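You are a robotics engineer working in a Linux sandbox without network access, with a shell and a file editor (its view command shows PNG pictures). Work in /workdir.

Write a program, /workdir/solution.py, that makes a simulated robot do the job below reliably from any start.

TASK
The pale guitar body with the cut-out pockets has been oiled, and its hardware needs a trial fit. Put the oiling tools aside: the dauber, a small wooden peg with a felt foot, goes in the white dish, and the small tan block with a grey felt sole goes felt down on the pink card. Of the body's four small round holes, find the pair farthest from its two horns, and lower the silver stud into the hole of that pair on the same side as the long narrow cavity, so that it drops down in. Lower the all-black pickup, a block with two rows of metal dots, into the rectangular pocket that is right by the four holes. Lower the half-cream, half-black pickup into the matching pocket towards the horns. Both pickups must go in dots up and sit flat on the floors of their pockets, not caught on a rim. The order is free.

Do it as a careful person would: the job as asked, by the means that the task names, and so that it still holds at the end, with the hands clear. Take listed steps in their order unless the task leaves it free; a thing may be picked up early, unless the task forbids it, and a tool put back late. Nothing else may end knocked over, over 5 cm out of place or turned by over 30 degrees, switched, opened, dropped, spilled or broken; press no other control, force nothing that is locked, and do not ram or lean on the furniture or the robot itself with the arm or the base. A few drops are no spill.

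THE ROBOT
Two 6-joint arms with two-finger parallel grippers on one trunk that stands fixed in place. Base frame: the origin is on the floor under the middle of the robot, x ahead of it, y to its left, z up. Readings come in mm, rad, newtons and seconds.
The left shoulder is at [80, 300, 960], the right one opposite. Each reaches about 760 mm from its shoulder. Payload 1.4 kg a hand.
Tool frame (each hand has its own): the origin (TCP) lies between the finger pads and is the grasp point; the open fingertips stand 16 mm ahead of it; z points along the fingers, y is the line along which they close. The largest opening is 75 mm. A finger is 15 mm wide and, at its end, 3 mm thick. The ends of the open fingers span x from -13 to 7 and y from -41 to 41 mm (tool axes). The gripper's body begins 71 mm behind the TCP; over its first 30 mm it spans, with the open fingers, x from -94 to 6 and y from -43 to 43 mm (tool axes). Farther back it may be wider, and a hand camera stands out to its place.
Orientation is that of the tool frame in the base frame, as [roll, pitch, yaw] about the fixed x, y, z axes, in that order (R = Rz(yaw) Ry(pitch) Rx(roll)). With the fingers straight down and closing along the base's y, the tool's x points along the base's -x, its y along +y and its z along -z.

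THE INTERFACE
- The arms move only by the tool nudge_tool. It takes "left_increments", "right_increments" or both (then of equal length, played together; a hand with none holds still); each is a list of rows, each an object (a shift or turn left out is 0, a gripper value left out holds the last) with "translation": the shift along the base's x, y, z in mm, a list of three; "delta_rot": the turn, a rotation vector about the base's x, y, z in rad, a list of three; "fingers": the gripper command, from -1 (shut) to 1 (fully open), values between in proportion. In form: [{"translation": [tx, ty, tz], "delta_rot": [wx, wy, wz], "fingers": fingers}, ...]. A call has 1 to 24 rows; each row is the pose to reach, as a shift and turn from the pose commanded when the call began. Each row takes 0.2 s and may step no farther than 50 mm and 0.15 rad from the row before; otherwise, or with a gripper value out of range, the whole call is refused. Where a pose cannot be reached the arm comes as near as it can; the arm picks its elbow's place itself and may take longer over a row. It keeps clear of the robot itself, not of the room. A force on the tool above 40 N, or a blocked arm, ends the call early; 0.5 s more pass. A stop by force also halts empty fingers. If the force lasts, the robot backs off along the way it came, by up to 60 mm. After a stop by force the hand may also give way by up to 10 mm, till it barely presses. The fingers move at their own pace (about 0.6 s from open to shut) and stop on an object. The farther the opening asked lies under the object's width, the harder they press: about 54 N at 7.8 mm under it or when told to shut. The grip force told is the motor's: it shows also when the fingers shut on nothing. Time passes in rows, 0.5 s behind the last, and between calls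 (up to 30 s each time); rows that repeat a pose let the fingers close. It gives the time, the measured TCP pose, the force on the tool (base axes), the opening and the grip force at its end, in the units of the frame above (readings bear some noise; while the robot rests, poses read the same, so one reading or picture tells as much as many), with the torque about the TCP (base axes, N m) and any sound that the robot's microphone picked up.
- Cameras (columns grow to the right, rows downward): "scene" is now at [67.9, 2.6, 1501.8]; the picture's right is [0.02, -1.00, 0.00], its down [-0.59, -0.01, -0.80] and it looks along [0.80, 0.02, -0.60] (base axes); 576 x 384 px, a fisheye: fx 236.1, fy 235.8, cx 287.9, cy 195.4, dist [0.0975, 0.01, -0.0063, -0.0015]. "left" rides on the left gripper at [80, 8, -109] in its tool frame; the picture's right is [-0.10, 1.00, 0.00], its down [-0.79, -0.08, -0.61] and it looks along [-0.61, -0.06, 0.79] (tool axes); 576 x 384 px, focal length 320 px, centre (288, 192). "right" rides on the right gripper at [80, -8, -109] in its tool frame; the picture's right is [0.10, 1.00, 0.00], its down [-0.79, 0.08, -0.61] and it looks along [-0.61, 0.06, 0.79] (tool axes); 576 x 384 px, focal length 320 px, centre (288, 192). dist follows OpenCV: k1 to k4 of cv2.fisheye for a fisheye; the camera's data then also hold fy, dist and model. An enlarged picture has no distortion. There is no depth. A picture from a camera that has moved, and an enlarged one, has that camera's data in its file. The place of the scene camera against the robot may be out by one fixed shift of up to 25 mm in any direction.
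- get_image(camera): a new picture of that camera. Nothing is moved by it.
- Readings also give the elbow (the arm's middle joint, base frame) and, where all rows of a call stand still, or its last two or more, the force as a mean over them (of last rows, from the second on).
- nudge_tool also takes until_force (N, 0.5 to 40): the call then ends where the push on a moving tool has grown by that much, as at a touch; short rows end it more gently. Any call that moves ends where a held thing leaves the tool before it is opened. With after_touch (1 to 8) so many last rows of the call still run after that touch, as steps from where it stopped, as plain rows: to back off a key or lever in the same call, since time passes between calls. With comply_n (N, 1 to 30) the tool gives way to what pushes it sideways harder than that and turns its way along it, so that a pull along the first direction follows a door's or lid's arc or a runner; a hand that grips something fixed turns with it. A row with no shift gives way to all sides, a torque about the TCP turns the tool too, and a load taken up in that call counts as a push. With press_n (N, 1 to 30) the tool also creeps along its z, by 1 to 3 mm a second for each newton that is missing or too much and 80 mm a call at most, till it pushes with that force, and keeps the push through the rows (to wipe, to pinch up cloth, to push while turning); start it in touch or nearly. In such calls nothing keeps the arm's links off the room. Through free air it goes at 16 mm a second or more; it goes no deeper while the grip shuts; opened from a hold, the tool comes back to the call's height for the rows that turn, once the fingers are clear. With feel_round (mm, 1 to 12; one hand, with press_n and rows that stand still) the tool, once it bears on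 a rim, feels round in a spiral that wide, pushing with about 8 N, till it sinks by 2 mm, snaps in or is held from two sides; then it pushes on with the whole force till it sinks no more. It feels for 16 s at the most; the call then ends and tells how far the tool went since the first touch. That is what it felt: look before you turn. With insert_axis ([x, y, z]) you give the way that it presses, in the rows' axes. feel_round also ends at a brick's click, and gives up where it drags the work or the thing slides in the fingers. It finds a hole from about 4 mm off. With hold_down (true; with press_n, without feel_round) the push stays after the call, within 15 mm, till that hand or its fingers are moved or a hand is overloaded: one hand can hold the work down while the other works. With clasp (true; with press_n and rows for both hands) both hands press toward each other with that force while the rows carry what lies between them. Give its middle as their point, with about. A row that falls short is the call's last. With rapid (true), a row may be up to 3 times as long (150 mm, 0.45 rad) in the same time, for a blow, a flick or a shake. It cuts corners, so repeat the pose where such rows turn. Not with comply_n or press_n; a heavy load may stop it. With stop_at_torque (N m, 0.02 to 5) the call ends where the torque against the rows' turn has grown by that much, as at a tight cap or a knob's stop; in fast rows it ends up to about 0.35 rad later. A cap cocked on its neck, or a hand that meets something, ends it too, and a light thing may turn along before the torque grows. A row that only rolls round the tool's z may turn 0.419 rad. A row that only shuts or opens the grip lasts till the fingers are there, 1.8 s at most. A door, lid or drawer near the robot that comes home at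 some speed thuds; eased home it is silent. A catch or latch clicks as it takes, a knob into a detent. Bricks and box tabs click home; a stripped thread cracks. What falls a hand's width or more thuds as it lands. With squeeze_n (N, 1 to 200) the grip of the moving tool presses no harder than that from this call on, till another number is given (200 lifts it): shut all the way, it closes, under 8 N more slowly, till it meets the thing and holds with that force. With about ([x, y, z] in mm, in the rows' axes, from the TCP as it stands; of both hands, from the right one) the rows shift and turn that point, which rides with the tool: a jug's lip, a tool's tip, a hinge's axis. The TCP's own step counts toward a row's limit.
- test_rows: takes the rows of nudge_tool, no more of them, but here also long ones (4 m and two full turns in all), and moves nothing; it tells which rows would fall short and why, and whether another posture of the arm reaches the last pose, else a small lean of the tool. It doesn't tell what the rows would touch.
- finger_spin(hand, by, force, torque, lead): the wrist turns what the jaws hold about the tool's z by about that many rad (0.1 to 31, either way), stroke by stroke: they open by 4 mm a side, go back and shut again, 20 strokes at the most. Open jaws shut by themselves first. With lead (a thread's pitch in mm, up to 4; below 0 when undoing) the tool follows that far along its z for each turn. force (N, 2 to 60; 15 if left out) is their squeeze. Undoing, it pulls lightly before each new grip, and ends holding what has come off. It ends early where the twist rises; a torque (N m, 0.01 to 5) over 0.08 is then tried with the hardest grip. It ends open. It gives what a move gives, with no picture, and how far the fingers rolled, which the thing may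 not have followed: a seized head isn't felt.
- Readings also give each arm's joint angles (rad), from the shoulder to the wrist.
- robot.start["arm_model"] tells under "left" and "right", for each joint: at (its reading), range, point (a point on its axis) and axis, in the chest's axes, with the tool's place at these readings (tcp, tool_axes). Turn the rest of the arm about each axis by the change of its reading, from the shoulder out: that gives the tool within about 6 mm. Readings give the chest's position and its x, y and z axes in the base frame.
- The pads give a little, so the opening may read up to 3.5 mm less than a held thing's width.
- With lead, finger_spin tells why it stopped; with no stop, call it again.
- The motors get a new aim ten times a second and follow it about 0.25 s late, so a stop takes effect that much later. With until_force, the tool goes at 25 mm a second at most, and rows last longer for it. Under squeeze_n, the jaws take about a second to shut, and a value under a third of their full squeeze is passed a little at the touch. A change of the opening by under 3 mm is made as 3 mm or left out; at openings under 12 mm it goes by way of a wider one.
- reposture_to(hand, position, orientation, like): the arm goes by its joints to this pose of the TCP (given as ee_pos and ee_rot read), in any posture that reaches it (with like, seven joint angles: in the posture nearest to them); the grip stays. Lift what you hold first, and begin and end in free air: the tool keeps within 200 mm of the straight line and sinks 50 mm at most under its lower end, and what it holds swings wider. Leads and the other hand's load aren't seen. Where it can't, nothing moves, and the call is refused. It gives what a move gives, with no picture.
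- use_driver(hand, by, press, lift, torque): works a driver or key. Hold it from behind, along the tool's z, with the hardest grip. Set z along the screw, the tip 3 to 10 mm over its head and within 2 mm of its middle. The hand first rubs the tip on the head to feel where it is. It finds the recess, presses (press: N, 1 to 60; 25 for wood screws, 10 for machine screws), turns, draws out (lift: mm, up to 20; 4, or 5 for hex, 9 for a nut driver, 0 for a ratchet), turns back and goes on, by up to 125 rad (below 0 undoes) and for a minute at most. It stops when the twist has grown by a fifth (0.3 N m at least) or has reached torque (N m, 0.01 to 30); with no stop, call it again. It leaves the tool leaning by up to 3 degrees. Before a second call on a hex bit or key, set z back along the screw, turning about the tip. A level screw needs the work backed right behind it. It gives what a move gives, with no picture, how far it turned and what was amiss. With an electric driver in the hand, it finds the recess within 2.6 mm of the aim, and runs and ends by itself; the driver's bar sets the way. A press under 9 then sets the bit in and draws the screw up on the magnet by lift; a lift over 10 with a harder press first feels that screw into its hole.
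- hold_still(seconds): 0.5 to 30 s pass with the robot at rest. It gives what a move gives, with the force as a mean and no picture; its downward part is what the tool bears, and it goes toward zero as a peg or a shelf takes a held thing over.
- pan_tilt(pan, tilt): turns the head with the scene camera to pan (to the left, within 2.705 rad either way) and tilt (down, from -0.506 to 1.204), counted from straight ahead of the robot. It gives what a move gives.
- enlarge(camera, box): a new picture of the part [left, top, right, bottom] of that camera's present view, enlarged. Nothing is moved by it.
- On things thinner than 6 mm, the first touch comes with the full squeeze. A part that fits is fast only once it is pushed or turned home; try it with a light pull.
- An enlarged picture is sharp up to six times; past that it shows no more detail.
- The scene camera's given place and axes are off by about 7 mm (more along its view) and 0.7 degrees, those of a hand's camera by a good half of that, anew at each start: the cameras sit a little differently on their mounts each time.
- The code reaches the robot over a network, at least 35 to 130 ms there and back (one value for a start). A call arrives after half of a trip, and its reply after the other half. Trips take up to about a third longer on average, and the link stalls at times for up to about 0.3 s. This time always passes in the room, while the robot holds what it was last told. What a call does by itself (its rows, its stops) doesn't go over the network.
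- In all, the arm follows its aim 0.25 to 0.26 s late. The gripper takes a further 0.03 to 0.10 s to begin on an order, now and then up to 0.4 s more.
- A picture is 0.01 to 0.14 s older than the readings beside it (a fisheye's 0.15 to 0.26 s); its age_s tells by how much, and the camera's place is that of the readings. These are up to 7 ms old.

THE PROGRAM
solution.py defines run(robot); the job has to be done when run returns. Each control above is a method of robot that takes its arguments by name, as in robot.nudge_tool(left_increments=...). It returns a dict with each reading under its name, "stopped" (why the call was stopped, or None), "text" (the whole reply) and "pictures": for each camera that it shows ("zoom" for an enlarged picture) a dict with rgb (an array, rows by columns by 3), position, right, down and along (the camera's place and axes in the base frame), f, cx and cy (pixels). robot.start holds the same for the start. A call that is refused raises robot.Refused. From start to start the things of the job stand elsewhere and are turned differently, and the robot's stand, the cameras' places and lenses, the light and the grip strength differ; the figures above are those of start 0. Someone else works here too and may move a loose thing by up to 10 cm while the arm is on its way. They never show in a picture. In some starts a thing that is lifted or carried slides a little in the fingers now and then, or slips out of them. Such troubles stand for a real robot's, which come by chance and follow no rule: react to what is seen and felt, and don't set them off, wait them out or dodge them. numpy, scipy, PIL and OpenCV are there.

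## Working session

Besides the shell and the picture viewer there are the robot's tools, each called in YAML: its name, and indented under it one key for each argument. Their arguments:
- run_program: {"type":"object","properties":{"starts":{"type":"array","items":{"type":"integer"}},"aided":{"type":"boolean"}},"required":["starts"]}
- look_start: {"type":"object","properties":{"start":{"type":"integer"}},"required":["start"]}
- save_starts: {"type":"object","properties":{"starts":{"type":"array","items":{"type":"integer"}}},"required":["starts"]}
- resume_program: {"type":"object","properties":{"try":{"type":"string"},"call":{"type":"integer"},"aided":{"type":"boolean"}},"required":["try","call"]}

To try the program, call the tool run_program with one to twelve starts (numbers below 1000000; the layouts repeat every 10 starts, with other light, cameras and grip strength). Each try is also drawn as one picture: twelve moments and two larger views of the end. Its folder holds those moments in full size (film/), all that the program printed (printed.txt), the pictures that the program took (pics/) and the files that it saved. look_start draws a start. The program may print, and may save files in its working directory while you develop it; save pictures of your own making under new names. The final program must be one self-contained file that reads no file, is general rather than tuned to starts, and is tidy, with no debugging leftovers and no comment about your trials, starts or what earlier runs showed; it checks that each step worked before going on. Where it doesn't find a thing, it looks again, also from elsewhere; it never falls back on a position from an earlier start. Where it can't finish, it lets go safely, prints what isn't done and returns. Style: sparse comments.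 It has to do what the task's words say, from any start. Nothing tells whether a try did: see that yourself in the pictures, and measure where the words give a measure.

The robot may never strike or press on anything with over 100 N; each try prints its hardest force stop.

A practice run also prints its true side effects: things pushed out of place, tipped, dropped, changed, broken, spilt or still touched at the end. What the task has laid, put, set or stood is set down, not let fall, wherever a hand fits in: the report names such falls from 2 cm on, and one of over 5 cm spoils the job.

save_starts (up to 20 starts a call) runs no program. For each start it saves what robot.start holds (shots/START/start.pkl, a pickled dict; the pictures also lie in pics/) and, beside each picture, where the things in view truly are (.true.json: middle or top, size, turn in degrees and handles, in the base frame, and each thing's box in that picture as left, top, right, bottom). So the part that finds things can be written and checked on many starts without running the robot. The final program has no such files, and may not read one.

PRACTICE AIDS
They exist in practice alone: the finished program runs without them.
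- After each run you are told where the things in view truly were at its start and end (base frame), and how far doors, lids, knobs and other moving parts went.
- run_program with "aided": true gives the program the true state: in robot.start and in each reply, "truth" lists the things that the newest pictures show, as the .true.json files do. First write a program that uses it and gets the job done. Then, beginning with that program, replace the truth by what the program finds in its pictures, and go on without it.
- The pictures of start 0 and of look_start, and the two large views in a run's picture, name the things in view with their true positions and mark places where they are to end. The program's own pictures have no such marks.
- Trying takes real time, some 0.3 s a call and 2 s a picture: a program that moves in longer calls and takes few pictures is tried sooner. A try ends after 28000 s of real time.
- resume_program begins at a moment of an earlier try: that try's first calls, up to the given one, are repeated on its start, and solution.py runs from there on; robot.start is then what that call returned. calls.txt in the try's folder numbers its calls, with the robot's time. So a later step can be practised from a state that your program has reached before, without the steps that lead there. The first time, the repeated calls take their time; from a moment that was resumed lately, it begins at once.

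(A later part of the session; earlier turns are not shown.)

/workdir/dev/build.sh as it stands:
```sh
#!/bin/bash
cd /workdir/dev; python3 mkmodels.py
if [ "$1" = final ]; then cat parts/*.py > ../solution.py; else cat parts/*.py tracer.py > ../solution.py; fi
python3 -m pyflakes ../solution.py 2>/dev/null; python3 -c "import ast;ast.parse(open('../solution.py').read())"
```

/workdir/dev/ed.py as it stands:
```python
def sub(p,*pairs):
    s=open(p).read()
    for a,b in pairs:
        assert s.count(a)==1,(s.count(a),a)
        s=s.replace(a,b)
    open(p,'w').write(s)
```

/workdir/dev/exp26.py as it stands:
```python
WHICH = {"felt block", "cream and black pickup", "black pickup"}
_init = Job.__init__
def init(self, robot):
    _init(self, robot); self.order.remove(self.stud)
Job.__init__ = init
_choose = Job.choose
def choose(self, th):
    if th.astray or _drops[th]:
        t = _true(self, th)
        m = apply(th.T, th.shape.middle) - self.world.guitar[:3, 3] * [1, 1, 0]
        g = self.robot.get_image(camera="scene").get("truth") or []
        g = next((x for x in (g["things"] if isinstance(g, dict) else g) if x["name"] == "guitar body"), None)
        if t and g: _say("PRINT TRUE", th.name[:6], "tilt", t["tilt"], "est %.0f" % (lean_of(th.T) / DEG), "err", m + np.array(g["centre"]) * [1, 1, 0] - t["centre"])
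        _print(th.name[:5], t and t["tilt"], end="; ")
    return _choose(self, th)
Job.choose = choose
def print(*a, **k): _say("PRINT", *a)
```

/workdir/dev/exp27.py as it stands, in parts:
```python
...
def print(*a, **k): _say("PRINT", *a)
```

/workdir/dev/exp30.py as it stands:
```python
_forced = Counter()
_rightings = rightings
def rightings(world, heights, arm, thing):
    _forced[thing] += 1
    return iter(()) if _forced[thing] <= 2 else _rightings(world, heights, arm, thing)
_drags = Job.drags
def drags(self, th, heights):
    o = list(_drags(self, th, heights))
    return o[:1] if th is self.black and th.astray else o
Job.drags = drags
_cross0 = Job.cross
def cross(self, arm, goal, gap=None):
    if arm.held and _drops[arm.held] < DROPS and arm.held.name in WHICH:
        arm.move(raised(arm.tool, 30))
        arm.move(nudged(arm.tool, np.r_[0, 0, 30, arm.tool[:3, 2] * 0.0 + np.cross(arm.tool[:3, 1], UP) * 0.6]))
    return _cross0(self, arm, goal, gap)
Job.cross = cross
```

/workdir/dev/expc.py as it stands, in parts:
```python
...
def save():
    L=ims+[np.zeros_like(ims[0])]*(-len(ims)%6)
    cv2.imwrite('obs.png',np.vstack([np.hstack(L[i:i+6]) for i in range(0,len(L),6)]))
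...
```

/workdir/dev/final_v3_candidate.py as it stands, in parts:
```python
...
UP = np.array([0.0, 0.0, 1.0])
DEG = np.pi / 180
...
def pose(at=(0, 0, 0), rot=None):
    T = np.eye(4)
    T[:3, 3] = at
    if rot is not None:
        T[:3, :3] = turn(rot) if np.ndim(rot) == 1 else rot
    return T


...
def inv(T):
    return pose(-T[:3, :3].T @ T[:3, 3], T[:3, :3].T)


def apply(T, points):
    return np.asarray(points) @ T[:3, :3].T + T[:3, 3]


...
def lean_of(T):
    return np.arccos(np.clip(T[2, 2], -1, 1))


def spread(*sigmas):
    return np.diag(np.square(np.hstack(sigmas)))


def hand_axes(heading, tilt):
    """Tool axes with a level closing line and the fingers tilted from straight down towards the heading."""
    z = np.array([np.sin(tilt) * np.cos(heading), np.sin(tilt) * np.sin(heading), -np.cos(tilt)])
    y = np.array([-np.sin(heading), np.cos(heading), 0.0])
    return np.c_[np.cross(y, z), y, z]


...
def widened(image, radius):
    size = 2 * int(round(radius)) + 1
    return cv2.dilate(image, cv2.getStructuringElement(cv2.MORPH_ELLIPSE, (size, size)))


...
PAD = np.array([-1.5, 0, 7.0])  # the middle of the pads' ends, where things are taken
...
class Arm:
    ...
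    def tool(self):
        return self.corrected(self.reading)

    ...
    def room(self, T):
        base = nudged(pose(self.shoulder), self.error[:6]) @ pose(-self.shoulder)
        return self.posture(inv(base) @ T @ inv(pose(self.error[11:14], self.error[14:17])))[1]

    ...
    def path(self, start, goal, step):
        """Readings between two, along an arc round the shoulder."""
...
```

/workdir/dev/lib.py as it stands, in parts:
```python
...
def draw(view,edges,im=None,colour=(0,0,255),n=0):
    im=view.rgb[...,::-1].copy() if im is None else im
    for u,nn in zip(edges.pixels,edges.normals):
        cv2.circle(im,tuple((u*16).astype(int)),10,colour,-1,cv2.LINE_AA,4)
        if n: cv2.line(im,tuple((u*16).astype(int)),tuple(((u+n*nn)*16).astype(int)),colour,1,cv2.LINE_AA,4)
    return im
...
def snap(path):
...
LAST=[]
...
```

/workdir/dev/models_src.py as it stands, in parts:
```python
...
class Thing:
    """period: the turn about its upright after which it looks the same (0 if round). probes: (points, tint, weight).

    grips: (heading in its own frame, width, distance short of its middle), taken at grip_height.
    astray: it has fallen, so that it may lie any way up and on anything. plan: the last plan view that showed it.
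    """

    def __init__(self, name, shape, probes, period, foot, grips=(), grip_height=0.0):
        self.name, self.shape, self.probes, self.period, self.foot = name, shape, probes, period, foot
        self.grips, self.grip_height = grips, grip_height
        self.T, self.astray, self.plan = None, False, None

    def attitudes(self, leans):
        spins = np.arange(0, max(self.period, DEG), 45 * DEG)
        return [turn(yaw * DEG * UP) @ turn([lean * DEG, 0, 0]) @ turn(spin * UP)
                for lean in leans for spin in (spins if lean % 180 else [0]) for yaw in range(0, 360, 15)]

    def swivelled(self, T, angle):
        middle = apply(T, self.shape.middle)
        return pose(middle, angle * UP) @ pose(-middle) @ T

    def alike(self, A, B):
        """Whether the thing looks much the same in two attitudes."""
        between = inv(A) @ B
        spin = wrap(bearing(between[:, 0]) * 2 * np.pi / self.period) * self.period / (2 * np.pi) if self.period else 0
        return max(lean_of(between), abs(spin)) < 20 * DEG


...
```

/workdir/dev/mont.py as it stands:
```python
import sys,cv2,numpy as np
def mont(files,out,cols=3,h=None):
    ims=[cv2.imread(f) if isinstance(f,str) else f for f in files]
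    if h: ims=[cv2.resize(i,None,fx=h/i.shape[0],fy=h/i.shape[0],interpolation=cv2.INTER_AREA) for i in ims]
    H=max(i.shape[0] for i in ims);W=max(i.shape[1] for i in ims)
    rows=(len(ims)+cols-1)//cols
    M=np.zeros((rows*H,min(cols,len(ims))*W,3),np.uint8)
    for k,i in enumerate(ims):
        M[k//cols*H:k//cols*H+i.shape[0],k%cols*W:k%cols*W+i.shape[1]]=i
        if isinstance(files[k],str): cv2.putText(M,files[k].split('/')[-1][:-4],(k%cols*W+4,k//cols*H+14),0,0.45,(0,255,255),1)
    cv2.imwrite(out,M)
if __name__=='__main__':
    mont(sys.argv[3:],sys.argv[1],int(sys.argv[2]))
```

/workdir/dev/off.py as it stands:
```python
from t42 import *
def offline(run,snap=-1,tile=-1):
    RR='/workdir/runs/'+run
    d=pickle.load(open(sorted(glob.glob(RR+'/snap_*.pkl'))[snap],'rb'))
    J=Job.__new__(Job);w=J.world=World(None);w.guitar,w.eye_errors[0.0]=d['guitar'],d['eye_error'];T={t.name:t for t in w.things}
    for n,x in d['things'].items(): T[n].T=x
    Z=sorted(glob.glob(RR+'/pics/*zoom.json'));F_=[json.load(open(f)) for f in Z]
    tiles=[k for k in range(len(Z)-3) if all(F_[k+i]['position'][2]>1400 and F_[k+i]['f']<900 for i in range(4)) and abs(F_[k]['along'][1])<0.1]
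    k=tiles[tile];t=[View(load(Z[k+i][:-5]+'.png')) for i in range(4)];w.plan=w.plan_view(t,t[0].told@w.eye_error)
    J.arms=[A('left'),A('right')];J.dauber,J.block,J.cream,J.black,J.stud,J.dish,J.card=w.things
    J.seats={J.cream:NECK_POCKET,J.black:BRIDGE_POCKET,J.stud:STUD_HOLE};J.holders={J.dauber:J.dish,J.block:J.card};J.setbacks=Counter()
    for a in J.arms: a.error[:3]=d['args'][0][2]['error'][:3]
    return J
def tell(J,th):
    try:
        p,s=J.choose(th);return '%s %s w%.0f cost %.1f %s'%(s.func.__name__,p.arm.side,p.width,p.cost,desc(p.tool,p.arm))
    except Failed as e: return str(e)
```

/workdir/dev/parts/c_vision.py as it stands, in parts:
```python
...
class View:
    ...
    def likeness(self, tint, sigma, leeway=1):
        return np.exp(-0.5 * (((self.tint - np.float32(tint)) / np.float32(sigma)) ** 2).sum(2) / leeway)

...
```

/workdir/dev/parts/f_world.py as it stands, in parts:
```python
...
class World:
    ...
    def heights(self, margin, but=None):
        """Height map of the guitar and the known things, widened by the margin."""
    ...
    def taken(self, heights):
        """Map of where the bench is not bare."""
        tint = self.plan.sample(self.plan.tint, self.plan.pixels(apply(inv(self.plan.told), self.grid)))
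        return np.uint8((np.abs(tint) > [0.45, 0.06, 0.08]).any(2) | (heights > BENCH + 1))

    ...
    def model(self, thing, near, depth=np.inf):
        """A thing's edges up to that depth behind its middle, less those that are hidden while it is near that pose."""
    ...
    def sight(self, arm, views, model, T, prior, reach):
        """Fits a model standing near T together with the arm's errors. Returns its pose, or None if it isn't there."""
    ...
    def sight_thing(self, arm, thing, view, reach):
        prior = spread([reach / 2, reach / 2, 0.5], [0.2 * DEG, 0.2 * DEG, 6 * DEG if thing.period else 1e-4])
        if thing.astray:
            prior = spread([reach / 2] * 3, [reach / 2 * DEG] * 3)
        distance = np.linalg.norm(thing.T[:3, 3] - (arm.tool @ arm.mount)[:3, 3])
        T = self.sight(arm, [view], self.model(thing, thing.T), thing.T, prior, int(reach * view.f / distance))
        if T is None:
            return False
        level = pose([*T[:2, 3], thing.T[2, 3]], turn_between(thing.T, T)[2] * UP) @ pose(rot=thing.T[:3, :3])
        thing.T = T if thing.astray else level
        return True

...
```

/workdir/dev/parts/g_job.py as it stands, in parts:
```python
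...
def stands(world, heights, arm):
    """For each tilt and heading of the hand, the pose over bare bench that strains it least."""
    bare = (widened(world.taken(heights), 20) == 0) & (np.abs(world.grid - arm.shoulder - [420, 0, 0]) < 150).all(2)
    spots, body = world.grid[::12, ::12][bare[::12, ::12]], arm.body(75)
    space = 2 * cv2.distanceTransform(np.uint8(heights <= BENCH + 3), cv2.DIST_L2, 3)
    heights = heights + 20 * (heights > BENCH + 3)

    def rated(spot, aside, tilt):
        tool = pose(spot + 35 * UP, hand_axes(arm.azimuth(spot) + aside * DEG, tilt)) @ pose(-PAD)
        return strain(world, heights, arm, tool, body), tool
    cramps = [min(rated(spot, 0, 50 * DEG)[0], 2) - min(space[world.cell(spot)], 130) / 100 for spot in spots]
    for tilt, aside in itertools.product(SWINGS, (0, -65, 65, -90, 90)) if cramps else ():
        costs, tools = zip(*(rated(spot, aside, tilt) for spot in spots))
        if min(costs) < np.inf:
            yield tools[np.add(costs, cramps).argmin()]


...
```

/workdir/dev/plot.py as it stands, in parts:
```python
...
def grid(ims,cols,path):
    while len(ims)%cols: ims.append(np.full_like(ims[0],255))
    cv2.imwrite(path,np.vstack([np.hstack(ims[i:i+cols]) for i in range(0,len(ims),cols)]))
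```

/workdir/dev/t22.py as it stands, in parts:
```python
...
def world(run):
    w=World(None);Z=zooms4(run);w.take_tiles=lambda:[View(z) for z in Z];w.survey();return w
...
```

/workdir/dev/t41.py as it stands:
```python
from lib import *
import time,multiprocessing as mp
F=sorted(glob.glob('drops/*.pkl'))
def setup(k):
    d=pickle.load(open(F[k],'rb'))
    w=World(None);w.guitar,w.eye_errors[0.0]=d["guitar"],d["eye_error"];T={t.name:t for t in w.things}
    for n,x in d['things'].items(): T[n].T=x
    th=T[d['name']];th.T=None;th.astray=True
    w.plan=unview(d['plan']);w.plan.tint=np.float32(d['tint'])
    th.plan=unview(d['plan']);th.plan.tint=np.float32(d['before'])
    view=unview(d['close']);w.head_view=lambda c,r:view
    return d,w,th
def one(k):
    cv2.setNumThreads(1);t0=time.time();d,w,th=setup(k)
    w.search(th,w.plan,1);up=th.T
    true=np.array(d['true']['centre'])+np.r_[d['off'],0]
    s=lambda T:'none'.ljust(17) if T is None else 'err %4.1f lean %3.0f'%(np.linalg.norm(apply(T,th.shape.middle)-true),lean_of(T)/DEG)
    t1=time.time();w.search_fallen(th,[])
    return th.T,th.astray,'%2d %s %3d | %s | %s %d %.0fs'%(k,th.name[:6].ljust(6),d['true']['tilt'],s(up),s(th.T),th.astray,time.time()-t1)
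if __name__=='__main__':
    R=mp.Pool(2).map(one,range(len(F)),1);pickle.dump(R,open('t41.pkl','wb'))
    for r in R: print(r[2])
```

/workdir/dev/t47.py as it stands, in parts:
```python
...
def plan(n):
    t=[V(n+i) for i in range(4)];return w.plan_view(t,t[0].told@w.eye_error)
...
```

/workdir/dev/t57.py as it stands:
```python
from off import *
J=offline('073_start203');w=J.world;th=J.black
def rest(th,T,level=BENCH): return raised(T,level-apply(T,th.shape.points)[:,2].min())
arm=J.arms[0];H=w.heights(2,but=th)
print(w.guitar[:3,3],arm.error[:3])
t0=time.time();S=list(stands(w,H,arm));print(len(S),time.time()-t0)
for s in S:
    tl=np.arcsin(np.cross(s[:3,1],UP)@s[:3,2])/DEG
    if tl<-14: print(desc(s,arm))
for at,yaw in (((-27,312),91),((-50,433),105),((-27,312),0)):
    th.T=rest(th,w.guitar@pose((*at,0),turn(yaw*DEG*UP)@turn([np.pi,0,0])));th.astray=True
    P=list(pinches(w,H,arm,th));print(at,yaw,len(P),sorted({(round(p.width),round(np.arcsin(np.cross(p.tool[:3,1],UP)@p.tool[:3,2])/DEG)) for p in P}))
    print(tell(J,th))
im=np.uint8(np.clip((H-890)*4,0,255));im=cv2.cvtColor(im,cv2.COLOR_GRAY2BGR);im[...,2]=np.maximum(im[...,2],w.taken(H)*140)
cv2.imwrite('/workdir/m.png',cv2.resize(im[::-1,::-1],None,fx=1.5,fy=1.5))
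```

View /workdir/m.png

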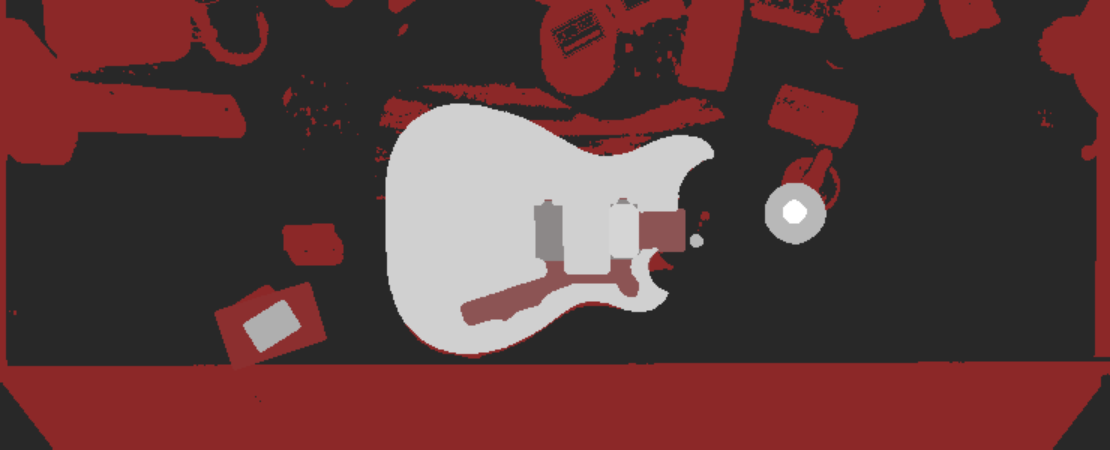

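```bash
cd /workdir/dev; python3 - <<'EOF'
from ed import sub
sub('parts/g_job.py',
('''    bare = (widened(world.taken(heights), 20) == 0) & (np.abs(world.grid - arm.shoulder - [420, 0, 0]) < 150).all(2)
''','''    near = np.linalg.norm(world.grid - arm.shoulder, axis=2) < 560
    bare = near & (widened(world.taken(heights), 20) == 0)
'''))
EOF
python3 t57.py
```

```text
[614.95   5.17 942.  ] [ 6.5   9.43 -0.7 ]
33 1.6467020511627197
(-27, 312) 91 15 [(66, 20), (66, 25), (66, 30), (66, 35), (66, 40), (66, 45), (66, 50), (66, 55)]
lay left w66 cost 0.6 at [586. 317. 919.] aside -0 tilt 25 room 0.53
(-50, 433) 105 15 [(66, 20), (66, 25), (66, 30), (66, 35), (66, 40), (66, 45), (66, 50), (66, 55)]
lay left w66 cost 0.6 at [562. 438. 919.] aside 0 tilt 25 room 0.60
(-27, 312) 0 15 [(34, 20), (34, 25), (34, 30), (34, 35), (34, 40), (34, 45), (34, 50), (34, 55)]
lay left w34 cost 0.6 at [586. 317. 919.] aside -1 tilt 25 room 0.53
```

```bash
cd /workdir/dev; cat > t58.py <<'EOF'
from off import *
J=offline('073_start203');w=J.world;th=J.black;arm=J.arms[0];H=w.heights(2,but=th)
for r in (400,420,440,460,480,500):
    out=[]
    for aside in (0,-45,45,-65,65,-90,90):
        spot=arm.shoulder*[1,1,0]+[r,0,935]
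        ok=[t for t in range(-60,61,5) if min(arm.room(pose(spot,hand_axes(aside*DEG,t*DEG))@pose(-PAD)),arm.room(pose(spot+15*UP,hand_axes(aside*DEG,t*DEG))@pose(-PAD))+.05)>0.1]
        out.append('%d:%s'%(aside,(min(ok),max(ok)) if ok else None))
    print(r,*out)
near = np.linalg.norm(w.grid - arm.shoulder, axis=2) < 560
bare = near & (widened(w.taken(H), 20) == 0)
d=np.linalg.norm((w.grid-arm.shoulder)[...,:2],axis=2)
for name,s in (('all',np.s_[:,:]),('12',np.s_[::12,::12]),('6',np.s_[::6,::6])):
    g=w.grid[s][bare[s]];dd=d[s][bare[s]];print(name,len(g),[(g[k][:2],round(dd[k])) for k in np.argsort(dd)[:4]])
EOF
python3 t58.py
```

```text
400 0:(0, 60) -45:(0, 60) 45:(0, 60) -65:(-5, 60) 65:(-5, 60) -90:(-35, 40) 90:(-45, 35)
420 0:(5, 60) -45:(0, 60) 45:(0, 60) -65:(0, 60) 65:(0, 60) -90:(-30, 35) 90:(-40, 30)
440 0:(5, 60) -45:(5, 60) 45:(5, 60) -65:(5, 60) 65:(5, 60) -90:(-15, 20) 90:(-25, 15)
460 0:(10, 60) -45:(10, 60) 45:(10, 60) -65:(10, 60) 65:(10, 60) -90:None 90:None
480 0:(15, 60) -45:(15, 60) 45:(15, 60) -65:(20, 60) 65:(20, 60) -90:None 90:None
500 0:(20, 60) -45:(20, 60) 45:(20, 60) -65:(25, 60) 65:(25, 60) -90:None 90:None
all 4376 [(array([474., 262.]), 416), (array([474., 260.]), 416), (array([474., 258.]), 416), (array([474., 256.]), 416)]
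12 28 [(array([512., 268.]), 453), (array([488., 508.]), 476), (array([488., 532.]), 487), (array([320., 724.]), 497)]
6 124 [(array([476., 256.]), 418), (array([476., 244.]), 420), (array([488., 256.]), 430), (array([500., 268.]), 441)]
```

```bash
cd /workdir/dev; python3 - <<'EOF'
from ed import sub
sub('parts/g_job.py',
('''    near = np.linalg.norm(world.grid - arm.shoulder, axis=2) < 560
    bare = near & (widened(world.taken(heights), 20) == 0)
    spots, body = world.grid[::12, ::12][bare[::12, ::12]], arm.body(75)
''','''    away = np.linalg.norm(world.grid - arm.shoulder, axis=2)
    bare = (widened(world.taken(heights), 20) == 0) & (np.abs(world.grid - arm.shoulder - [420, 0, 0]) < 150).all(2)
    spots = np.vstack([world.grid[::n, ::n][(bare & (away < reach))[::n, ::n]] for n, reach in ((12, 600), (4, 445))])
    body = arm.body(75)
'''))
EOF
python3 t57.py
```

```text
[614.95   5.17 942.  ] [ 6.5   9.43 -0.7 ]
64 0.8991334438323975
at [480. 260. 935.] aside 90 tilt -35 room 0.38
at [480. 260. 935.] aside 90 tilt -30 room 0.47
at [480. 260. 935.] aside -90 tilt -25 room 0.39
at [480. 260. 935.] aside 90 tilt -25 room 0.55
at [480. 260. 935.] aside -90 tilt -20 room 0.47
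at [480. 260. 935.] aside 90 tilt -20 room 0.60
at [480. 260. 935.] aside -90 tilt -15 room 0.54
at [480. 260. 935.] aside 90 tilt -15 room 0.61
(-27, 312) 91 15 [(66, 20), (66, 25), (66, 30), (66, 35), (66, 40), (66, 45), (66, 50), (66, 55)]
lay left w66 cost 1.4 at [586. 317. 919.] aside -0 tilt 55 room 1.04
(-50, 433) 105 15 [(66, 20), (66, 25), (66, 30), (66, 35), (66, 40), (66, 45), (66, 50), (66, 55)]
lay left w66 cost 1.4 at [562. 438. 919.] aside 0 tilt 55 room 1.00
(-27, 312) 0 15 [(34, 20), (34, 25), (34, 30), (34, 35), (34, 40), (34, 45), (34, 50), (34, 55)]
lay left w34 cost 1.4 at [586. 317. 919.] aside -1 tilt 55 room 1.04
```

```bash
cd /workdir/dev; python3 - <<'EOF'
from ed import sub
sub('parts/g_job.py',
('''    away = np.linalg.norm(world.grid - arm.shoulder, axis=2)
''',''),
('''    spots = np.vstack([world.grid[::n, ::n][(bare & (away < reach))[::n, ::n]] for n, reach in ((12, 600), (4, 445))])
    body = arm.body(75)
''','''    near = bare & (np.linalg.norm(world.grid - arm.shoulder, axis=2) < 445)  # only there can the hand tilt backward
    spots, body = np.vstack([world.grid[::12, ::12][bare[::12, ::12]], world.grid[::4, ::4][near[::4, ::4]]]), arm.body(75)
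'''),
('''    spots, body = np.vstack([world.grid[::12, ::12][bare[::12, ::12]], world.grid[::4, ::4][near[::4, ::4]]]), arm.body(75)
''','''    spots = np.vstack([world.grid[::12, ::12][bare[::12, ::12]], world.grid[::4, ::4][near[::4, ::4]]])
    body = arm.body(75)
'''))
EOF
sed -n '/^def stands/,/^def rightings/p' parts/g_job.py; time timeout 570 python3 t54.py "range(48,84)" v | cut -c1-170
```

```text
def stands(world, heights, arm):
    """For each tilt and heading of the hand, the pose over bare bench that strains it least."""
    bare = (widened(world.taken(heights), 20) == 0) & (np.abs(world.grid - arm.shoulder - [420, 0, 0]) < 150).all(2)
    near = bare & (np.linalg.norm(world.grid - arm.shoulder, axis=2) < 445)  # only there can the hand tilt backward
    spots = np.vstack([world.grid[::12, ::12][bare[::12, ::12]], world.grid[::4, ::4][near[::4, ::4]]])
    body = arm.body(75)
    space = 2 * cv2.distanceTransform(np.uint8(heights <= BENCH + 3), cv2.DIST_L2, 3)
    heights = heights + 20 * (heights > BENCH + 3)

    def rated(spot, aside, tilt):
        tool = pose(spot + 35 * UP, hand_axes(arm.azimuth(spot) + aside * DEG, tilt)) @ pose(-PAD)
        return strain(world, heights, arm, tool, body), tool
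    cramps = [min(rated(spot, 0, 50 * DEG)[0], 2) - min(space[world.cell(spot)], 130) / 100 for spot in spots]
    for tilt, aside in itertools.product(SWINGS, (0, -65, 65, -90, 90)) if cramps else ():
        costs, tools = zip(*(rated(spot, aside, tilt) for spot in spots))
        if min(costs) < np.inf:
            yield tools[np.add(costs, cramps).argmin()]


def rightings(world, heights, arm, thing):
real	9m30.020s
user	0m0.743s
sys	0m0.114s
```

```bash
pkill -f t54.py; cd /workdir/dev; ./build.sh final; awk 'length>120' ../solution.py; sed -i 's/_forced\[thing\] <= 2/_forced[thing] <= 0/' exp30.py; cat parts/*.py tracer.py drop.py exp26.py exp30.py > ../solution.py
```

```text
(no output)
```

run_program:
  starts: [203]
  aided: true

```text
start 203: the program ran to its end; ended at 772 s after 508 calls; force stops 0; side effects: none; picture: runs/074_start203/film.png
truly, at the start (base frame, mm): bridge stud middle [600.0, -200.0, 918.0], turned -90.0 degrees; lower tailpiece hole top [572.0, 78.0, 916.0], turned -15.0 degrees; felt oil dauber middle [614.0, -113.0, 943.0], turned -90.0 degrees; white oil dish middle [636.0, -332.0, 918.0], turned 49.0 degrees; felt waxing block middle [580.0, 190.0, 958.0], turned -90.0 degrees; build card middle [488.0, 367.0, 901.0], turned -72.0 degrees; bridge pickup pocket top [613.0, -5.0, 924.0], turned -90.0 degrees; cream striped pickup middle [510.0, -220.0, 910.0], turned -90.0 degrees; neck pickup pocket top [614.0, -103.0, 924.0], turned -90.0 degrees; hardware drawer middle [650.0, -360.0, 740.0], slid to 0.0 (shut 0.0, open 360.0); tool drawer middle [650.0, 420.0, 740.0], slid to 0.0 (shut 0.0, open 360.0); guitar body middle [619.0, -6.0, 921.0], turned -90.0 degrees; drilled stud holder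 middle [755.0, -350.0, 911.0], turned -108.0 degrees; clamp drawer middle [650.0, 30.0, 740.0], slid to 0.0 (shut 0.0, open 360.0)
truly, at the end (base frame, mm): bridge stud middle [600.0, -200.0, 918.0], turned -90.0 degrees; lower tailpiece hole top [572.0, 78.0, 916.0], turned -15.0 degrees; felt oil dauber middle [637.0, -329.0, 936.0], turned -112.0 degrees; white oil dish middle [636.0, -332.0, 918.0], turned 49.0 degrees; felt waxing block middle [491.0, 371.0, 918.0], turned -77.0 degrees; build card middle [490.0, 371.0, 901.0], turned -77.0 degrees; black pickup middle [612.0, -4.0, 934.0], turned 91.0 degrees; bridge pickup pocket top [613.0, -5.0, 924.0], turned -90.0 degrees; cream striped pickup middle [544.0, -209.0, 917.0], turned 73.0 degrees; neck pickup pocket top [614.0, -103.0, 924.0], turned -90.0 degrees
truly, parts that move: hardware drawer slides from 0 (shut) to 360 (open) mm: 0 at the start, 0 to 0 on the way, 0 at the end; tool drawer slides from 0 (shut) to 360 (open) mm: 0 at the start, 0 to 0 on the way, 0 at the end; clamp drawer slides from 0 (shut) to 360 (open) mm: 0 at the start, 0 to 0 on the way, 0 at the end; maple board middle fret slides from 0 (shut) to 2 (open) mm: 0 at the start, 0 to 0 on the way, 0 at the end; rosewood board middle fret slides from 0 (shut) to 2 (open) mm: 0 at the start, 0 to 0 on the way, 0 at the end; bench scale tare button slides from 0 (shut) to 2 (open) mm: -0 at the start, -0 to -0 on the way, -0 at the end
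felt  0; cream 90; black 0;
```

```bash
cd /workdir/dev; grep -E "^PRINT|^choose|^take |CRASH|Traceback" ../runs/074_start203/trace.txt | sed 's/  */ /g' | cut -c1-150 | uniq -c | sed 's/^ *1 //' | tail -32; ls ../runs/074_start203/film
```

```text
choose dauber ('right', '0.1 0.1', '[ -12.3 -107.7 25.9] head 18.9 tilt 45.0 roll -0.0', '[ 6.7 -325.1 18.4] head -3.0 tilt 45.0 roll -0.0', False)
take ok
choose felt block ('left', '0.0 0.0', '[-40.5 198. 28.1] head -0.7 tilt 32.5 roll -0.0', '[-130.7 374.6 -11.9] head 16.9 tilt 32.5 roll -0.0', False)
take ok
PRINT DROP
PRINT the felt block slipped out of the fingers
PRINT FALLEN felt b [-57.3 292.7 -42. ] yaw 88.9 lean 0.0 False 
choose felt block ('left', '0.3 0.3', '[-62.1 292.8 -13.7] head -1.1 tilt 30.0 roll -0.0', '[-128.7 379. -11.7] head 12.6 tilt 30.0 roll -0.0', False)
take ok
choose cream and black pickup ('right', '0.2 0.2', '[-117.2 -211.9 -18.6] head -0.6 tilt 45.0 roll -0.0', '[-10.2 -97.2 17.4] head 0.4 tilt 45.0 roll 
take ok
PRINT DROP
PRINT the cream and black pickup slipped out of the fingers
PRINT FALLEN cream [ -90.3 -196.8 -23.3] yaw -107.2 lean 95.0 True 
choose cream and black pickup ('right', '0.5 0.0', '[ -83. -205.3 -17.2] head 72.8 tilt 45.2 roll 5.0', None, False)
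take the cream and black pickup is not where it was
PRINT the cream and black pickup is not where it was
PRINT FALLEN cream False True 
PRINT the cream and black pickup is not to be seen
PRINT FALLEN cream False True 
PRINT the cream and black pickup is not to be seen
      2 PRINT FALLEN cream False True 
choose black pickup ('left', '0.6 0.7', '[-37.3 409.6 -19.5] head 5.0 tilt 52.5 roll 0.0', '[-25.9 1.1 16.6] head 0.5 tilt 52.5 roll 0.0', False)
take ok
PRINT DROP
PRINT the black pickup slipped out of the fingers
PRINT FALLEN cream False True 
PRINT FALLEN black [ -1.4 359.8 -42. ] yaw 22.3 lean 0.0 False 
choose black pickup ('left', '0.9 1.0', '[-20.4 352. -19.4] head 22.3 tilt 52.5 roll 0.0', '[-25.9 1.1 16.6] head 0.5 tilt 52.5 roll 0.0', False)
take ok
PRINT FALLEN cream False True 
PRINT Not in place: cream and black pickup
00_0s.png
01_54s.png
02_118s.png
03_164s.png
04_240s.png
05_312s.png
06_445s.png
07_516s.png
08_563s.png
09_648s.png
10_713s.png
11_772s.png
```

View /workdir/runs/074_start203/film.png

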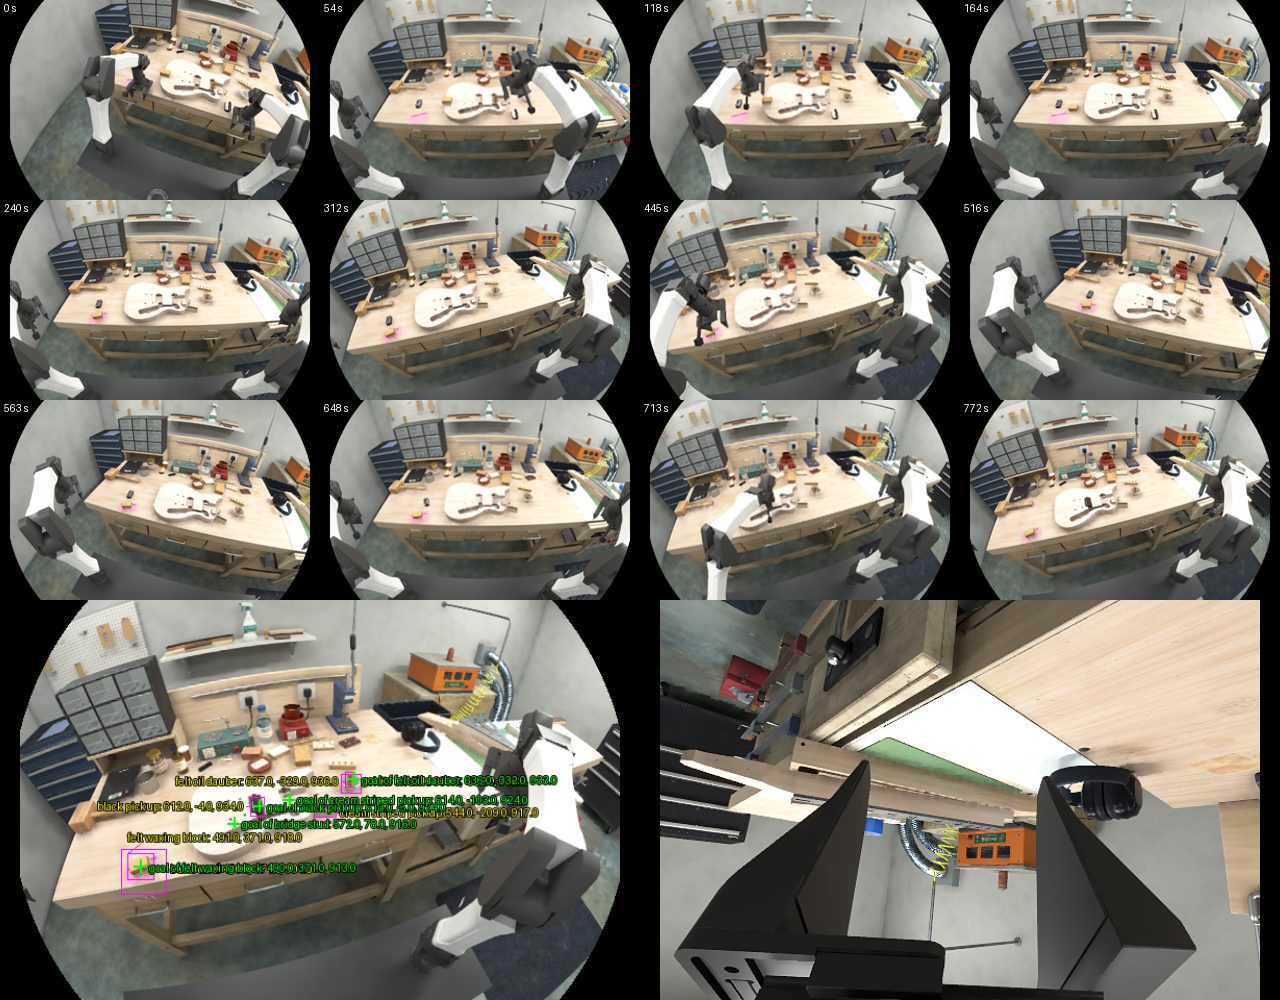

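```bash
cd /workdir/runs/074_start203; n=$(grep -n "^take the cream" trace.txt | head -1 | cut -d: -f1); sed -n "$((n-8)),$((n))p" trace.txt | sed 's/  */ /g' | cut -c1-200; k=$(sed -n "$((n-8)),$((n))p" trace.txt | grep "  thing" | sed -E 's/.*#([0-9]+).*/\1/' | tr '\n' ','); python3 -c "
from PIL import Image
import glob
fs=[glob.glob('fit_%03d_*'%k)[0] for k in [$k]]
ims=[Image.open(f).convert('RGB') for f in fs]
W=sum(i.width for i in ims); m=Image.new('RGB',(W,ims[0].height))
x=0
for i in ims: m.paste(i,(x,0)); x+=i.width
m.save('/workdir/m.png')"
```

```text
 send r 2 t 276.6 miss [1.9 1.3 3.2] gap 35.0 F [1.7, -0.3, 1.8] room 0.16 [ -85.3 -227. 49.1] head 72.8 tilt 46.4 roll 2.5 
 send r 4 t 278.1 miss [-4.2 -1.1 -6.1] gap 35.0 F [-8.4, 2.0, -3.0] room 0.19 [ -92.4 -227.4 31.5] head 73.0 tilt 45.3 roll 5.1 
 guitar True #71 share 0.91 hits 552 moved(cam) [-0.3 3.4 0.8] [-0.5 -0.1 -0.1] tool [ -92.5 -228.5 30.3] head 73.1 tilt 44.8 roll 5.2
 thing cream and black pickup #72 share 0.70 hits 450 moved(cam) [-3. -6.2 9.6] [ 0.7 -1. -8.5] [ -85.8 -189.6 -30.5] yaw -107.1 lean 86.5 True 
 send r 5 t 280.8 miss [ 3.6 -1.4 0.3] gap 35.0 F [6.2, -1.0, 1.4] room 0.57 [ -80.9 -214.4 5.5] head 72.7 tilt 44.8 roll -1.8 
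 send r 4 t 282.6 miss [-2.2 0.1 -0.8] gap 35.0 F [-1.5, 0.4, -0.6] room 0.58 [ -84.5 -208. -0.6] head 73.1 tilt 44.9 roll -3.3 
 send r 4 t 284.0 miss [-1.1 0.1 0.6] gap 35.0 F [1.7, -0.5, -0.6] room 0.59 [ -84.2 -206.7 -0.4] head 73.1 tilt 44.9 roll -3.4 
 thing cream and black pickup #73 share 0.70 hits 423 moved(cam) [-0.7 2.2 -1.2] [ 0.7 -0.3 -0.8] [ -85.8 -189.6 -30.5] yaw -107.1 lean 86.5 False 
take the cream and black pickup is not where it was
```

View /workdir/m.png

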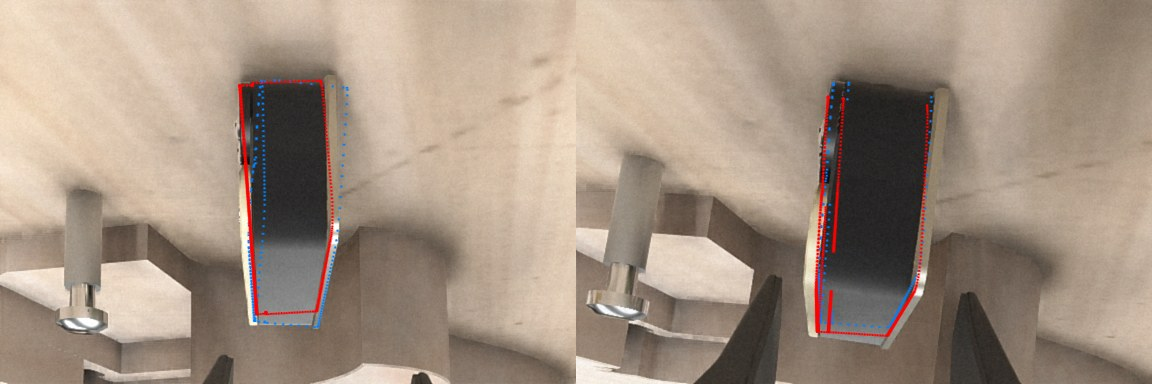

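```bash
cd /workdir/dev; sed -n 20,60p lib.py; grep -n "\.plan\b" parts/*.py models_src.py t41.py t50.py off.py | grep -v "self.plan\b.*self.plan\b" | grep -E "thing\.plan|th\.plan|self.T, self.astray|plan: the"
```

```text
    _,png,f,c,told,hid=v
    view=View(dict(rgb=cv2.imdecode(np.frombuffer(png,np.uint8),1),f=f,cx=c[0]+.5,cy=c[1]+.5,position=told[:3,3],right=told[:3,0],down=told[:3,1],along=told[:3,2]))
    view.hidden=cv2.imdecode(np.frombuffer(hid,np.uint8),0);return view
def snap(path):
    d=pickle.load(open(path,'rb'));w=World(None);w.guitar,w.eye_errors[0.0]=d["guitar"],d["eye_error"]
    T={t.name:t for t in w.things}
    for n,x in d['things'].items(): T[n].T=x
    def un(v):
        if isinstance(v,list): return [un(x) for x in v]
        if isinstance(v,tuple) and v and isinstance(v[0],str):
            if v[0]=='view': return _view(v)
            if v[0]=='thing': return T[v[1]]
            if v[0]=='arm':
                a=Arm.__new__(Arm);a.side=v[1];a.sign=1 if v[1]=='left' else -1;a.shoulder=np.array([60.,300*a.sign,960]);a.state=v[3];a.play=0.;a.calibrated=True;a.slack=np.zeros(6)
                for k,x in v[2].items(): setattr(a,k,un(x))
                return a
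        return v
    return d['name'],w,un(d['args']),d['kw']
LAST=[]
_fit0=fit
def fit(views, model, place, prior, reaches, shift=None, start=None):
    r=_fit0(views, model, place, prior, reaches, shift, start);LAST[:]=[views,model,place(r.x),r,place(np.zeros(len(r.x)))];return r
def overlay(k=0,scale=1,crop=None):
    views,model,T,r,T0=LAST;v=views[k];e=model(v,T)
    im=cv2.resize(v.rgb[...,::-1],None,fx=scale,fy=scale,interpolation=cv2.INTER_CUBIC)
    if len(e.points)>2:
        sc=v.f/apply(T,e.points)[:,2];miss,con=e.search(max(2,round(.7*np.median(sc))))
        ok=(con>1.2)&(np.abs(miss)<np.maximum(1.3,.5*sc))
        for u,o in zip(e.pixels,ok): cv2.circle(im,tuple((((u+.5)*scale-.5)*16).astype(int)),14,(0,200,0) if o else (0,0,255),-1,cv2.LINE_AA,4)
    if crop:
        lo=np.maximum((e.pixels.min(0)-15)*scale,0).astype(int);hi=((e.pixels.max(0)+15)*scale).astype(int);im=im[lo[1]:hi[1],lo[0]:hi[0]]
    return im
unview=_view
parts/d_models.py:88:        self.T, self.astray, self.plan = None, False, None
parts/f_world.py:212:        same = plan.likeness(thing.plan.tint, (0.2, 0.05, 0.05))
parts/f_world.py:304:                    if thing.astray and thing.plan and not pan:
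parts/f_world.py:307:                    thing.plan = thing.plan if pan else self.plan
models_src.py:65:        self.T, self.astray, self.plan = None, False, None
t41.py:10:    th.plan=unview(d['plan']);th.plan.tint=np.float32(d['before'])
t50.py:4:    d,w,th=setup(k);w.plan=th.plan
```

```bash
cd /workdir/dev; cat > t59.py <<'EOF'
from lib import *
import multiprocessing as mp,re
C=[]
for run in sorted(glob.glob('/workdir/runs/0[67][2-4]_start20*'))+sorted(glob.glob('/workdir/runs/05[89]_start20*')):
    if not os.path.exists(run+'/trace.txt'): continue
    L=open(run+'/trace.txt').read().split('\n')
    for i,l in enumerate(L):
        m=re.match(r'  thing (.*) #(\d+) .* lean ([\d.]+) (True|False)',l)
        if m and float(m[3])>60 and ('pickup' in m[1] or 'block' in m[1]): C.append((run,int(m[2])))
def one(c):
    cv2.setNumThreads(1);out=[]
    for sz,sl in ((None,None),(1.5,None),(0.7,None),(0.7,2)):
        name,w,(arm,th,view,reach),kw=snap('%s/snap_%03d.pkl'%c)
        if reach!=12: return None
        prior=spread([reach/2,reach/2,sz or reach/2],[(sl or reach/2)*DEG]*2+[reach/2*DEG])
        d=np.linalg.norm(th.T[:3,3]-(arm.tool@arm.mount)[:3,3]);low=apply(th.T,th.shape.points)[:,2].min();t0=arm.tool
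        T=w.sight(arm,[view],w.model(th,th.T),th.T,prior,int(reach*view.f/d))
        if T is None: out.append((0,0,0,0,0));continue
        e=w.model(th,th.T)(view,inv(arm.tool@arm.mount)@T)
        out.append((LAST[3].share,apply(T,th.shape.points)[:,2].min()-low,(lean_of(T)/DEG+45)%90-45,arm.tool[2,3]-t0[2,3],1))
    return c,np.array(out)
if __name__=='__main__':
    R=[r for r in mp.Pool(2).map(one,C,1) if r]
    A=np.array([r[1] for r in R]);print(len(R))
    print('ok',A[...,4].sum(0),'share',A[...,0].mean(0));print('rms sink',np.sqrt((A[...,1]**2).mean(0)),'lean',np.sqrt((A[...,2]**2).mean(0)),'arm z',np.sqrt((A[...,3]**2).mean(0)))
    for c,o in R:
        if np.abs(o[:,1]).max()>3.5 or o[:,4].min()==0: print(c[0][-12:],c[1],' | '.join('%.2f %.1f %.0f %.1f'%tuple(x[:4]) for x in o))
EOF
time timeout 400 python3 t59.py
```

```text
63
ok [62. 62. 62. 61.] share [0.87 0.86 0.86 0.86]
rms sink [2.25 1.01 0.68 0.59] lean [1.8  1.71 1.65 1.33] arm z [1.08 2.11 2.34 2.35]
062_start201 201 0.96 -9.3 -2 0.1 | 0.96 -1.7 -2 7.5 | 0.96 -0.7 -2 8.3 | 0.96 -0.6 -2 8.4
062_start201 228 0.35 -3.6 -2 4.6 | 0.34 0.8 -1 7.9 | 0.34 1.3 -1 8.2 | 0.29 1.4 -1 8.3
072_start201 89 0.75 -4.9 5 0.2 | 0.74 -2.4 5 1.2 | 0.57 -0.6 3 -0.6 | 0.81 -0.0 3 -0.0
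072_start201 223 0.00 0.0 0 0.0 | 0.00 0.0 0 0.0 | 0.00 0.0 0 0.0 | 0.00 0.0 0 0.0
074_start203 72 0.70 -5.3 -4 0.2 | 0.08 1.1 -2 0.0 | 0.10 1.2 -1 0.0 | 0.00 0.0 0 0.0
real	1m53.984s
user	3m5.445s
sys	0m9.280s
```

```bash
cd /workdir/dev; python3 - <<'EOF'
from ed import sub
sub('parts/f_world.py',
('''            prior = spread([reach / 2] * 3, [reach / 2 * DEG] * 3)
''','''            prior = spread([reach / 2, reach / 2, 1.5], [reach / 2 * DEG] * 3)
'''),
('''        same = plan.likeness(thing.plan.tint, (0.2, 0.05, 0.05))
''','''        same = np.min([plan.likeness(old.tint, (0.2, 0.05, 0.05)) for old in thing.plans], 0)
'''),
('''                    if thing.astray and thing.plan and not pan:
''','''                    if thing.astray and thing.plans and not pan:
'''),
('''                    thing.plan = thing.plan if pan else self.plan
''','''                    if not pan:
                        thing.plans = [*thing.plans[:1], self.plan] if thing.astray else [self.plan]
'''))
sub('models_src.py',
('''self.T, self.astray, self.plan = None, False, None''','''self.T, self.astray, self.plans = None, False, []'''),
('''    astray: it has fallen, so that it may lie any way up and on anything. plan: the last plan view that showed it.
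''','''    astray: it has fallen, so that it may lie any way up and on anything.
    plans: the last plan views that showed it, before and since a fall.
'''))
sub('t41.py',("th.plan.tint=np.float32(d['before'])","th.plan.tint=np.float32(d['before']);th.plans=[th.plan]"))
EOF
./build.sh final; cat > t60.py <<'EOF'
from lib import *
for k in (72,73):
    name,w,(arm,th,view,reach),kw=snap('/workdir/runs/074_start203/snap_%03d.pkl'%k)
    if k==73: th.T=T;arm.error,arm.cov=E
    th.astray=True
    print(w.sight_thing(arm,th,view,reach),apply(inv(w.guitar)@th.T,th.shape.middle),lean_of(th.T)/DEG);T=th.T;E=arm.error,arm.cov
    im=draw(view,w.model(th,th.T)(view,inv(arm.tool@arm.mount)@th.T));cv2.imwrite('v%d.png'%k,im)
cv2.imwrite('/workdir/m.png',np.hstack([cv2.imread('v72.png'),cv2.imread('v73.png')]))
EOF
python3 t60.py; sed -n '/^class Shape/,/^def best_fit/p' parts/c_vision.py | head -75
```

```text
True [ -81.05 -201.83  -23.22] 88.39349598725167
False [ -81.05 -201.83  -23.22] 88.39349598725167
class Shape:
    """A thing as a stack of convex solids, the lowest last, each with the shade of its outline and its tint.

    Marks show between two elevations; the sole's solids show from below only.
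    """

    def __init__(self, solids, marks=(), sole=()):
        self.solids, self.marks, self.sole = list(solids), marks, list(sole)
        self.tints = list(dict.fromkeys(tint for _, _, tint in self.solids + self.sole))
        self.points = np.vstack([solid for solid, _, _ in solids])
        self.skin = np.vstack([along(closed(solid), 4)[0] for solid, _, _ in solids])
        self.middle = self.points[:, 2].max() / 2 * UP

    def stencil(self, view, T, corner, size):
        """A square of the picture with the thing drawn in it, a channel to each of its tints."""
        eye, stencil = inv(T)[:3, 3], np.zeros((size, size, len(self.tints)), np.float32)
        for solid, _, tint in sorted(self.solids + self.sole * int(eye[2] < 0),
                                     key=lambda part: -np.linalg.norm(part[0].mean(0) - eye)):
            corners = (view.pixels(apply(T, solid)) - corner).round().astype(np.int32)
            cv2.fillConvexPoly(stencil, cv2.convexHull(corners), [float(tint == one) for one in self.tints])
        return stencil

    def outline(self, view, T):
        eye, hulls = inv(T)[:3, 3], []
        solids, shades, _ = zip(*self.solids, *self.sole * int(eye[2] < 0))
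        for solid in solids:
            pixels = view.pixels(apply(T, solid)).astype(np.float32)
            order = cv2.convexHull(pixels, clockwise=False, returnPoints=False)[:, 0]
            hulls.append((solid[order], pixels[order]))
        spacing = max(0.5, 3.0 * T[2, 3] / view.f)
        found = []
        for k, ((corners, _), shade) in enumerate(zip(hulls, shades)):
            if shade is None:
                continue
            points, directions = along(closed(corners), spacing)
            pixels = view.pixels(apply(T, points))
            keep = np.ones(len(points), bool)
            foremost = eye[2] < 0 and k == len(hulls) - 1
            for _, other in [] if foremost else hulls[:k] + hulls[k + 1:]:
                sides = unit(np.roll(other, -1, 0) - other)
                offset = pixels[:, None] - other
                keep &= (sides[:, 0] * offset[..., 1] - sides[:, 1] * offset[..., 0]).min(1) < 0.3
            found.append((points[keep], directions[keep], np.tile(shade, (keep.sum(), 1))))
        for line, shade, lowest, highest in self.marks:
            if lowest < unit(eye - line.mean(0))[2] <= highest:
                points, directions = along(closed(line[::-1]), spacing)
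                found.append((points, directions, np.tile(shade, (len(points), 1))))
        return [np.vstack(column).astype(float) for column in zip(*found)]
```

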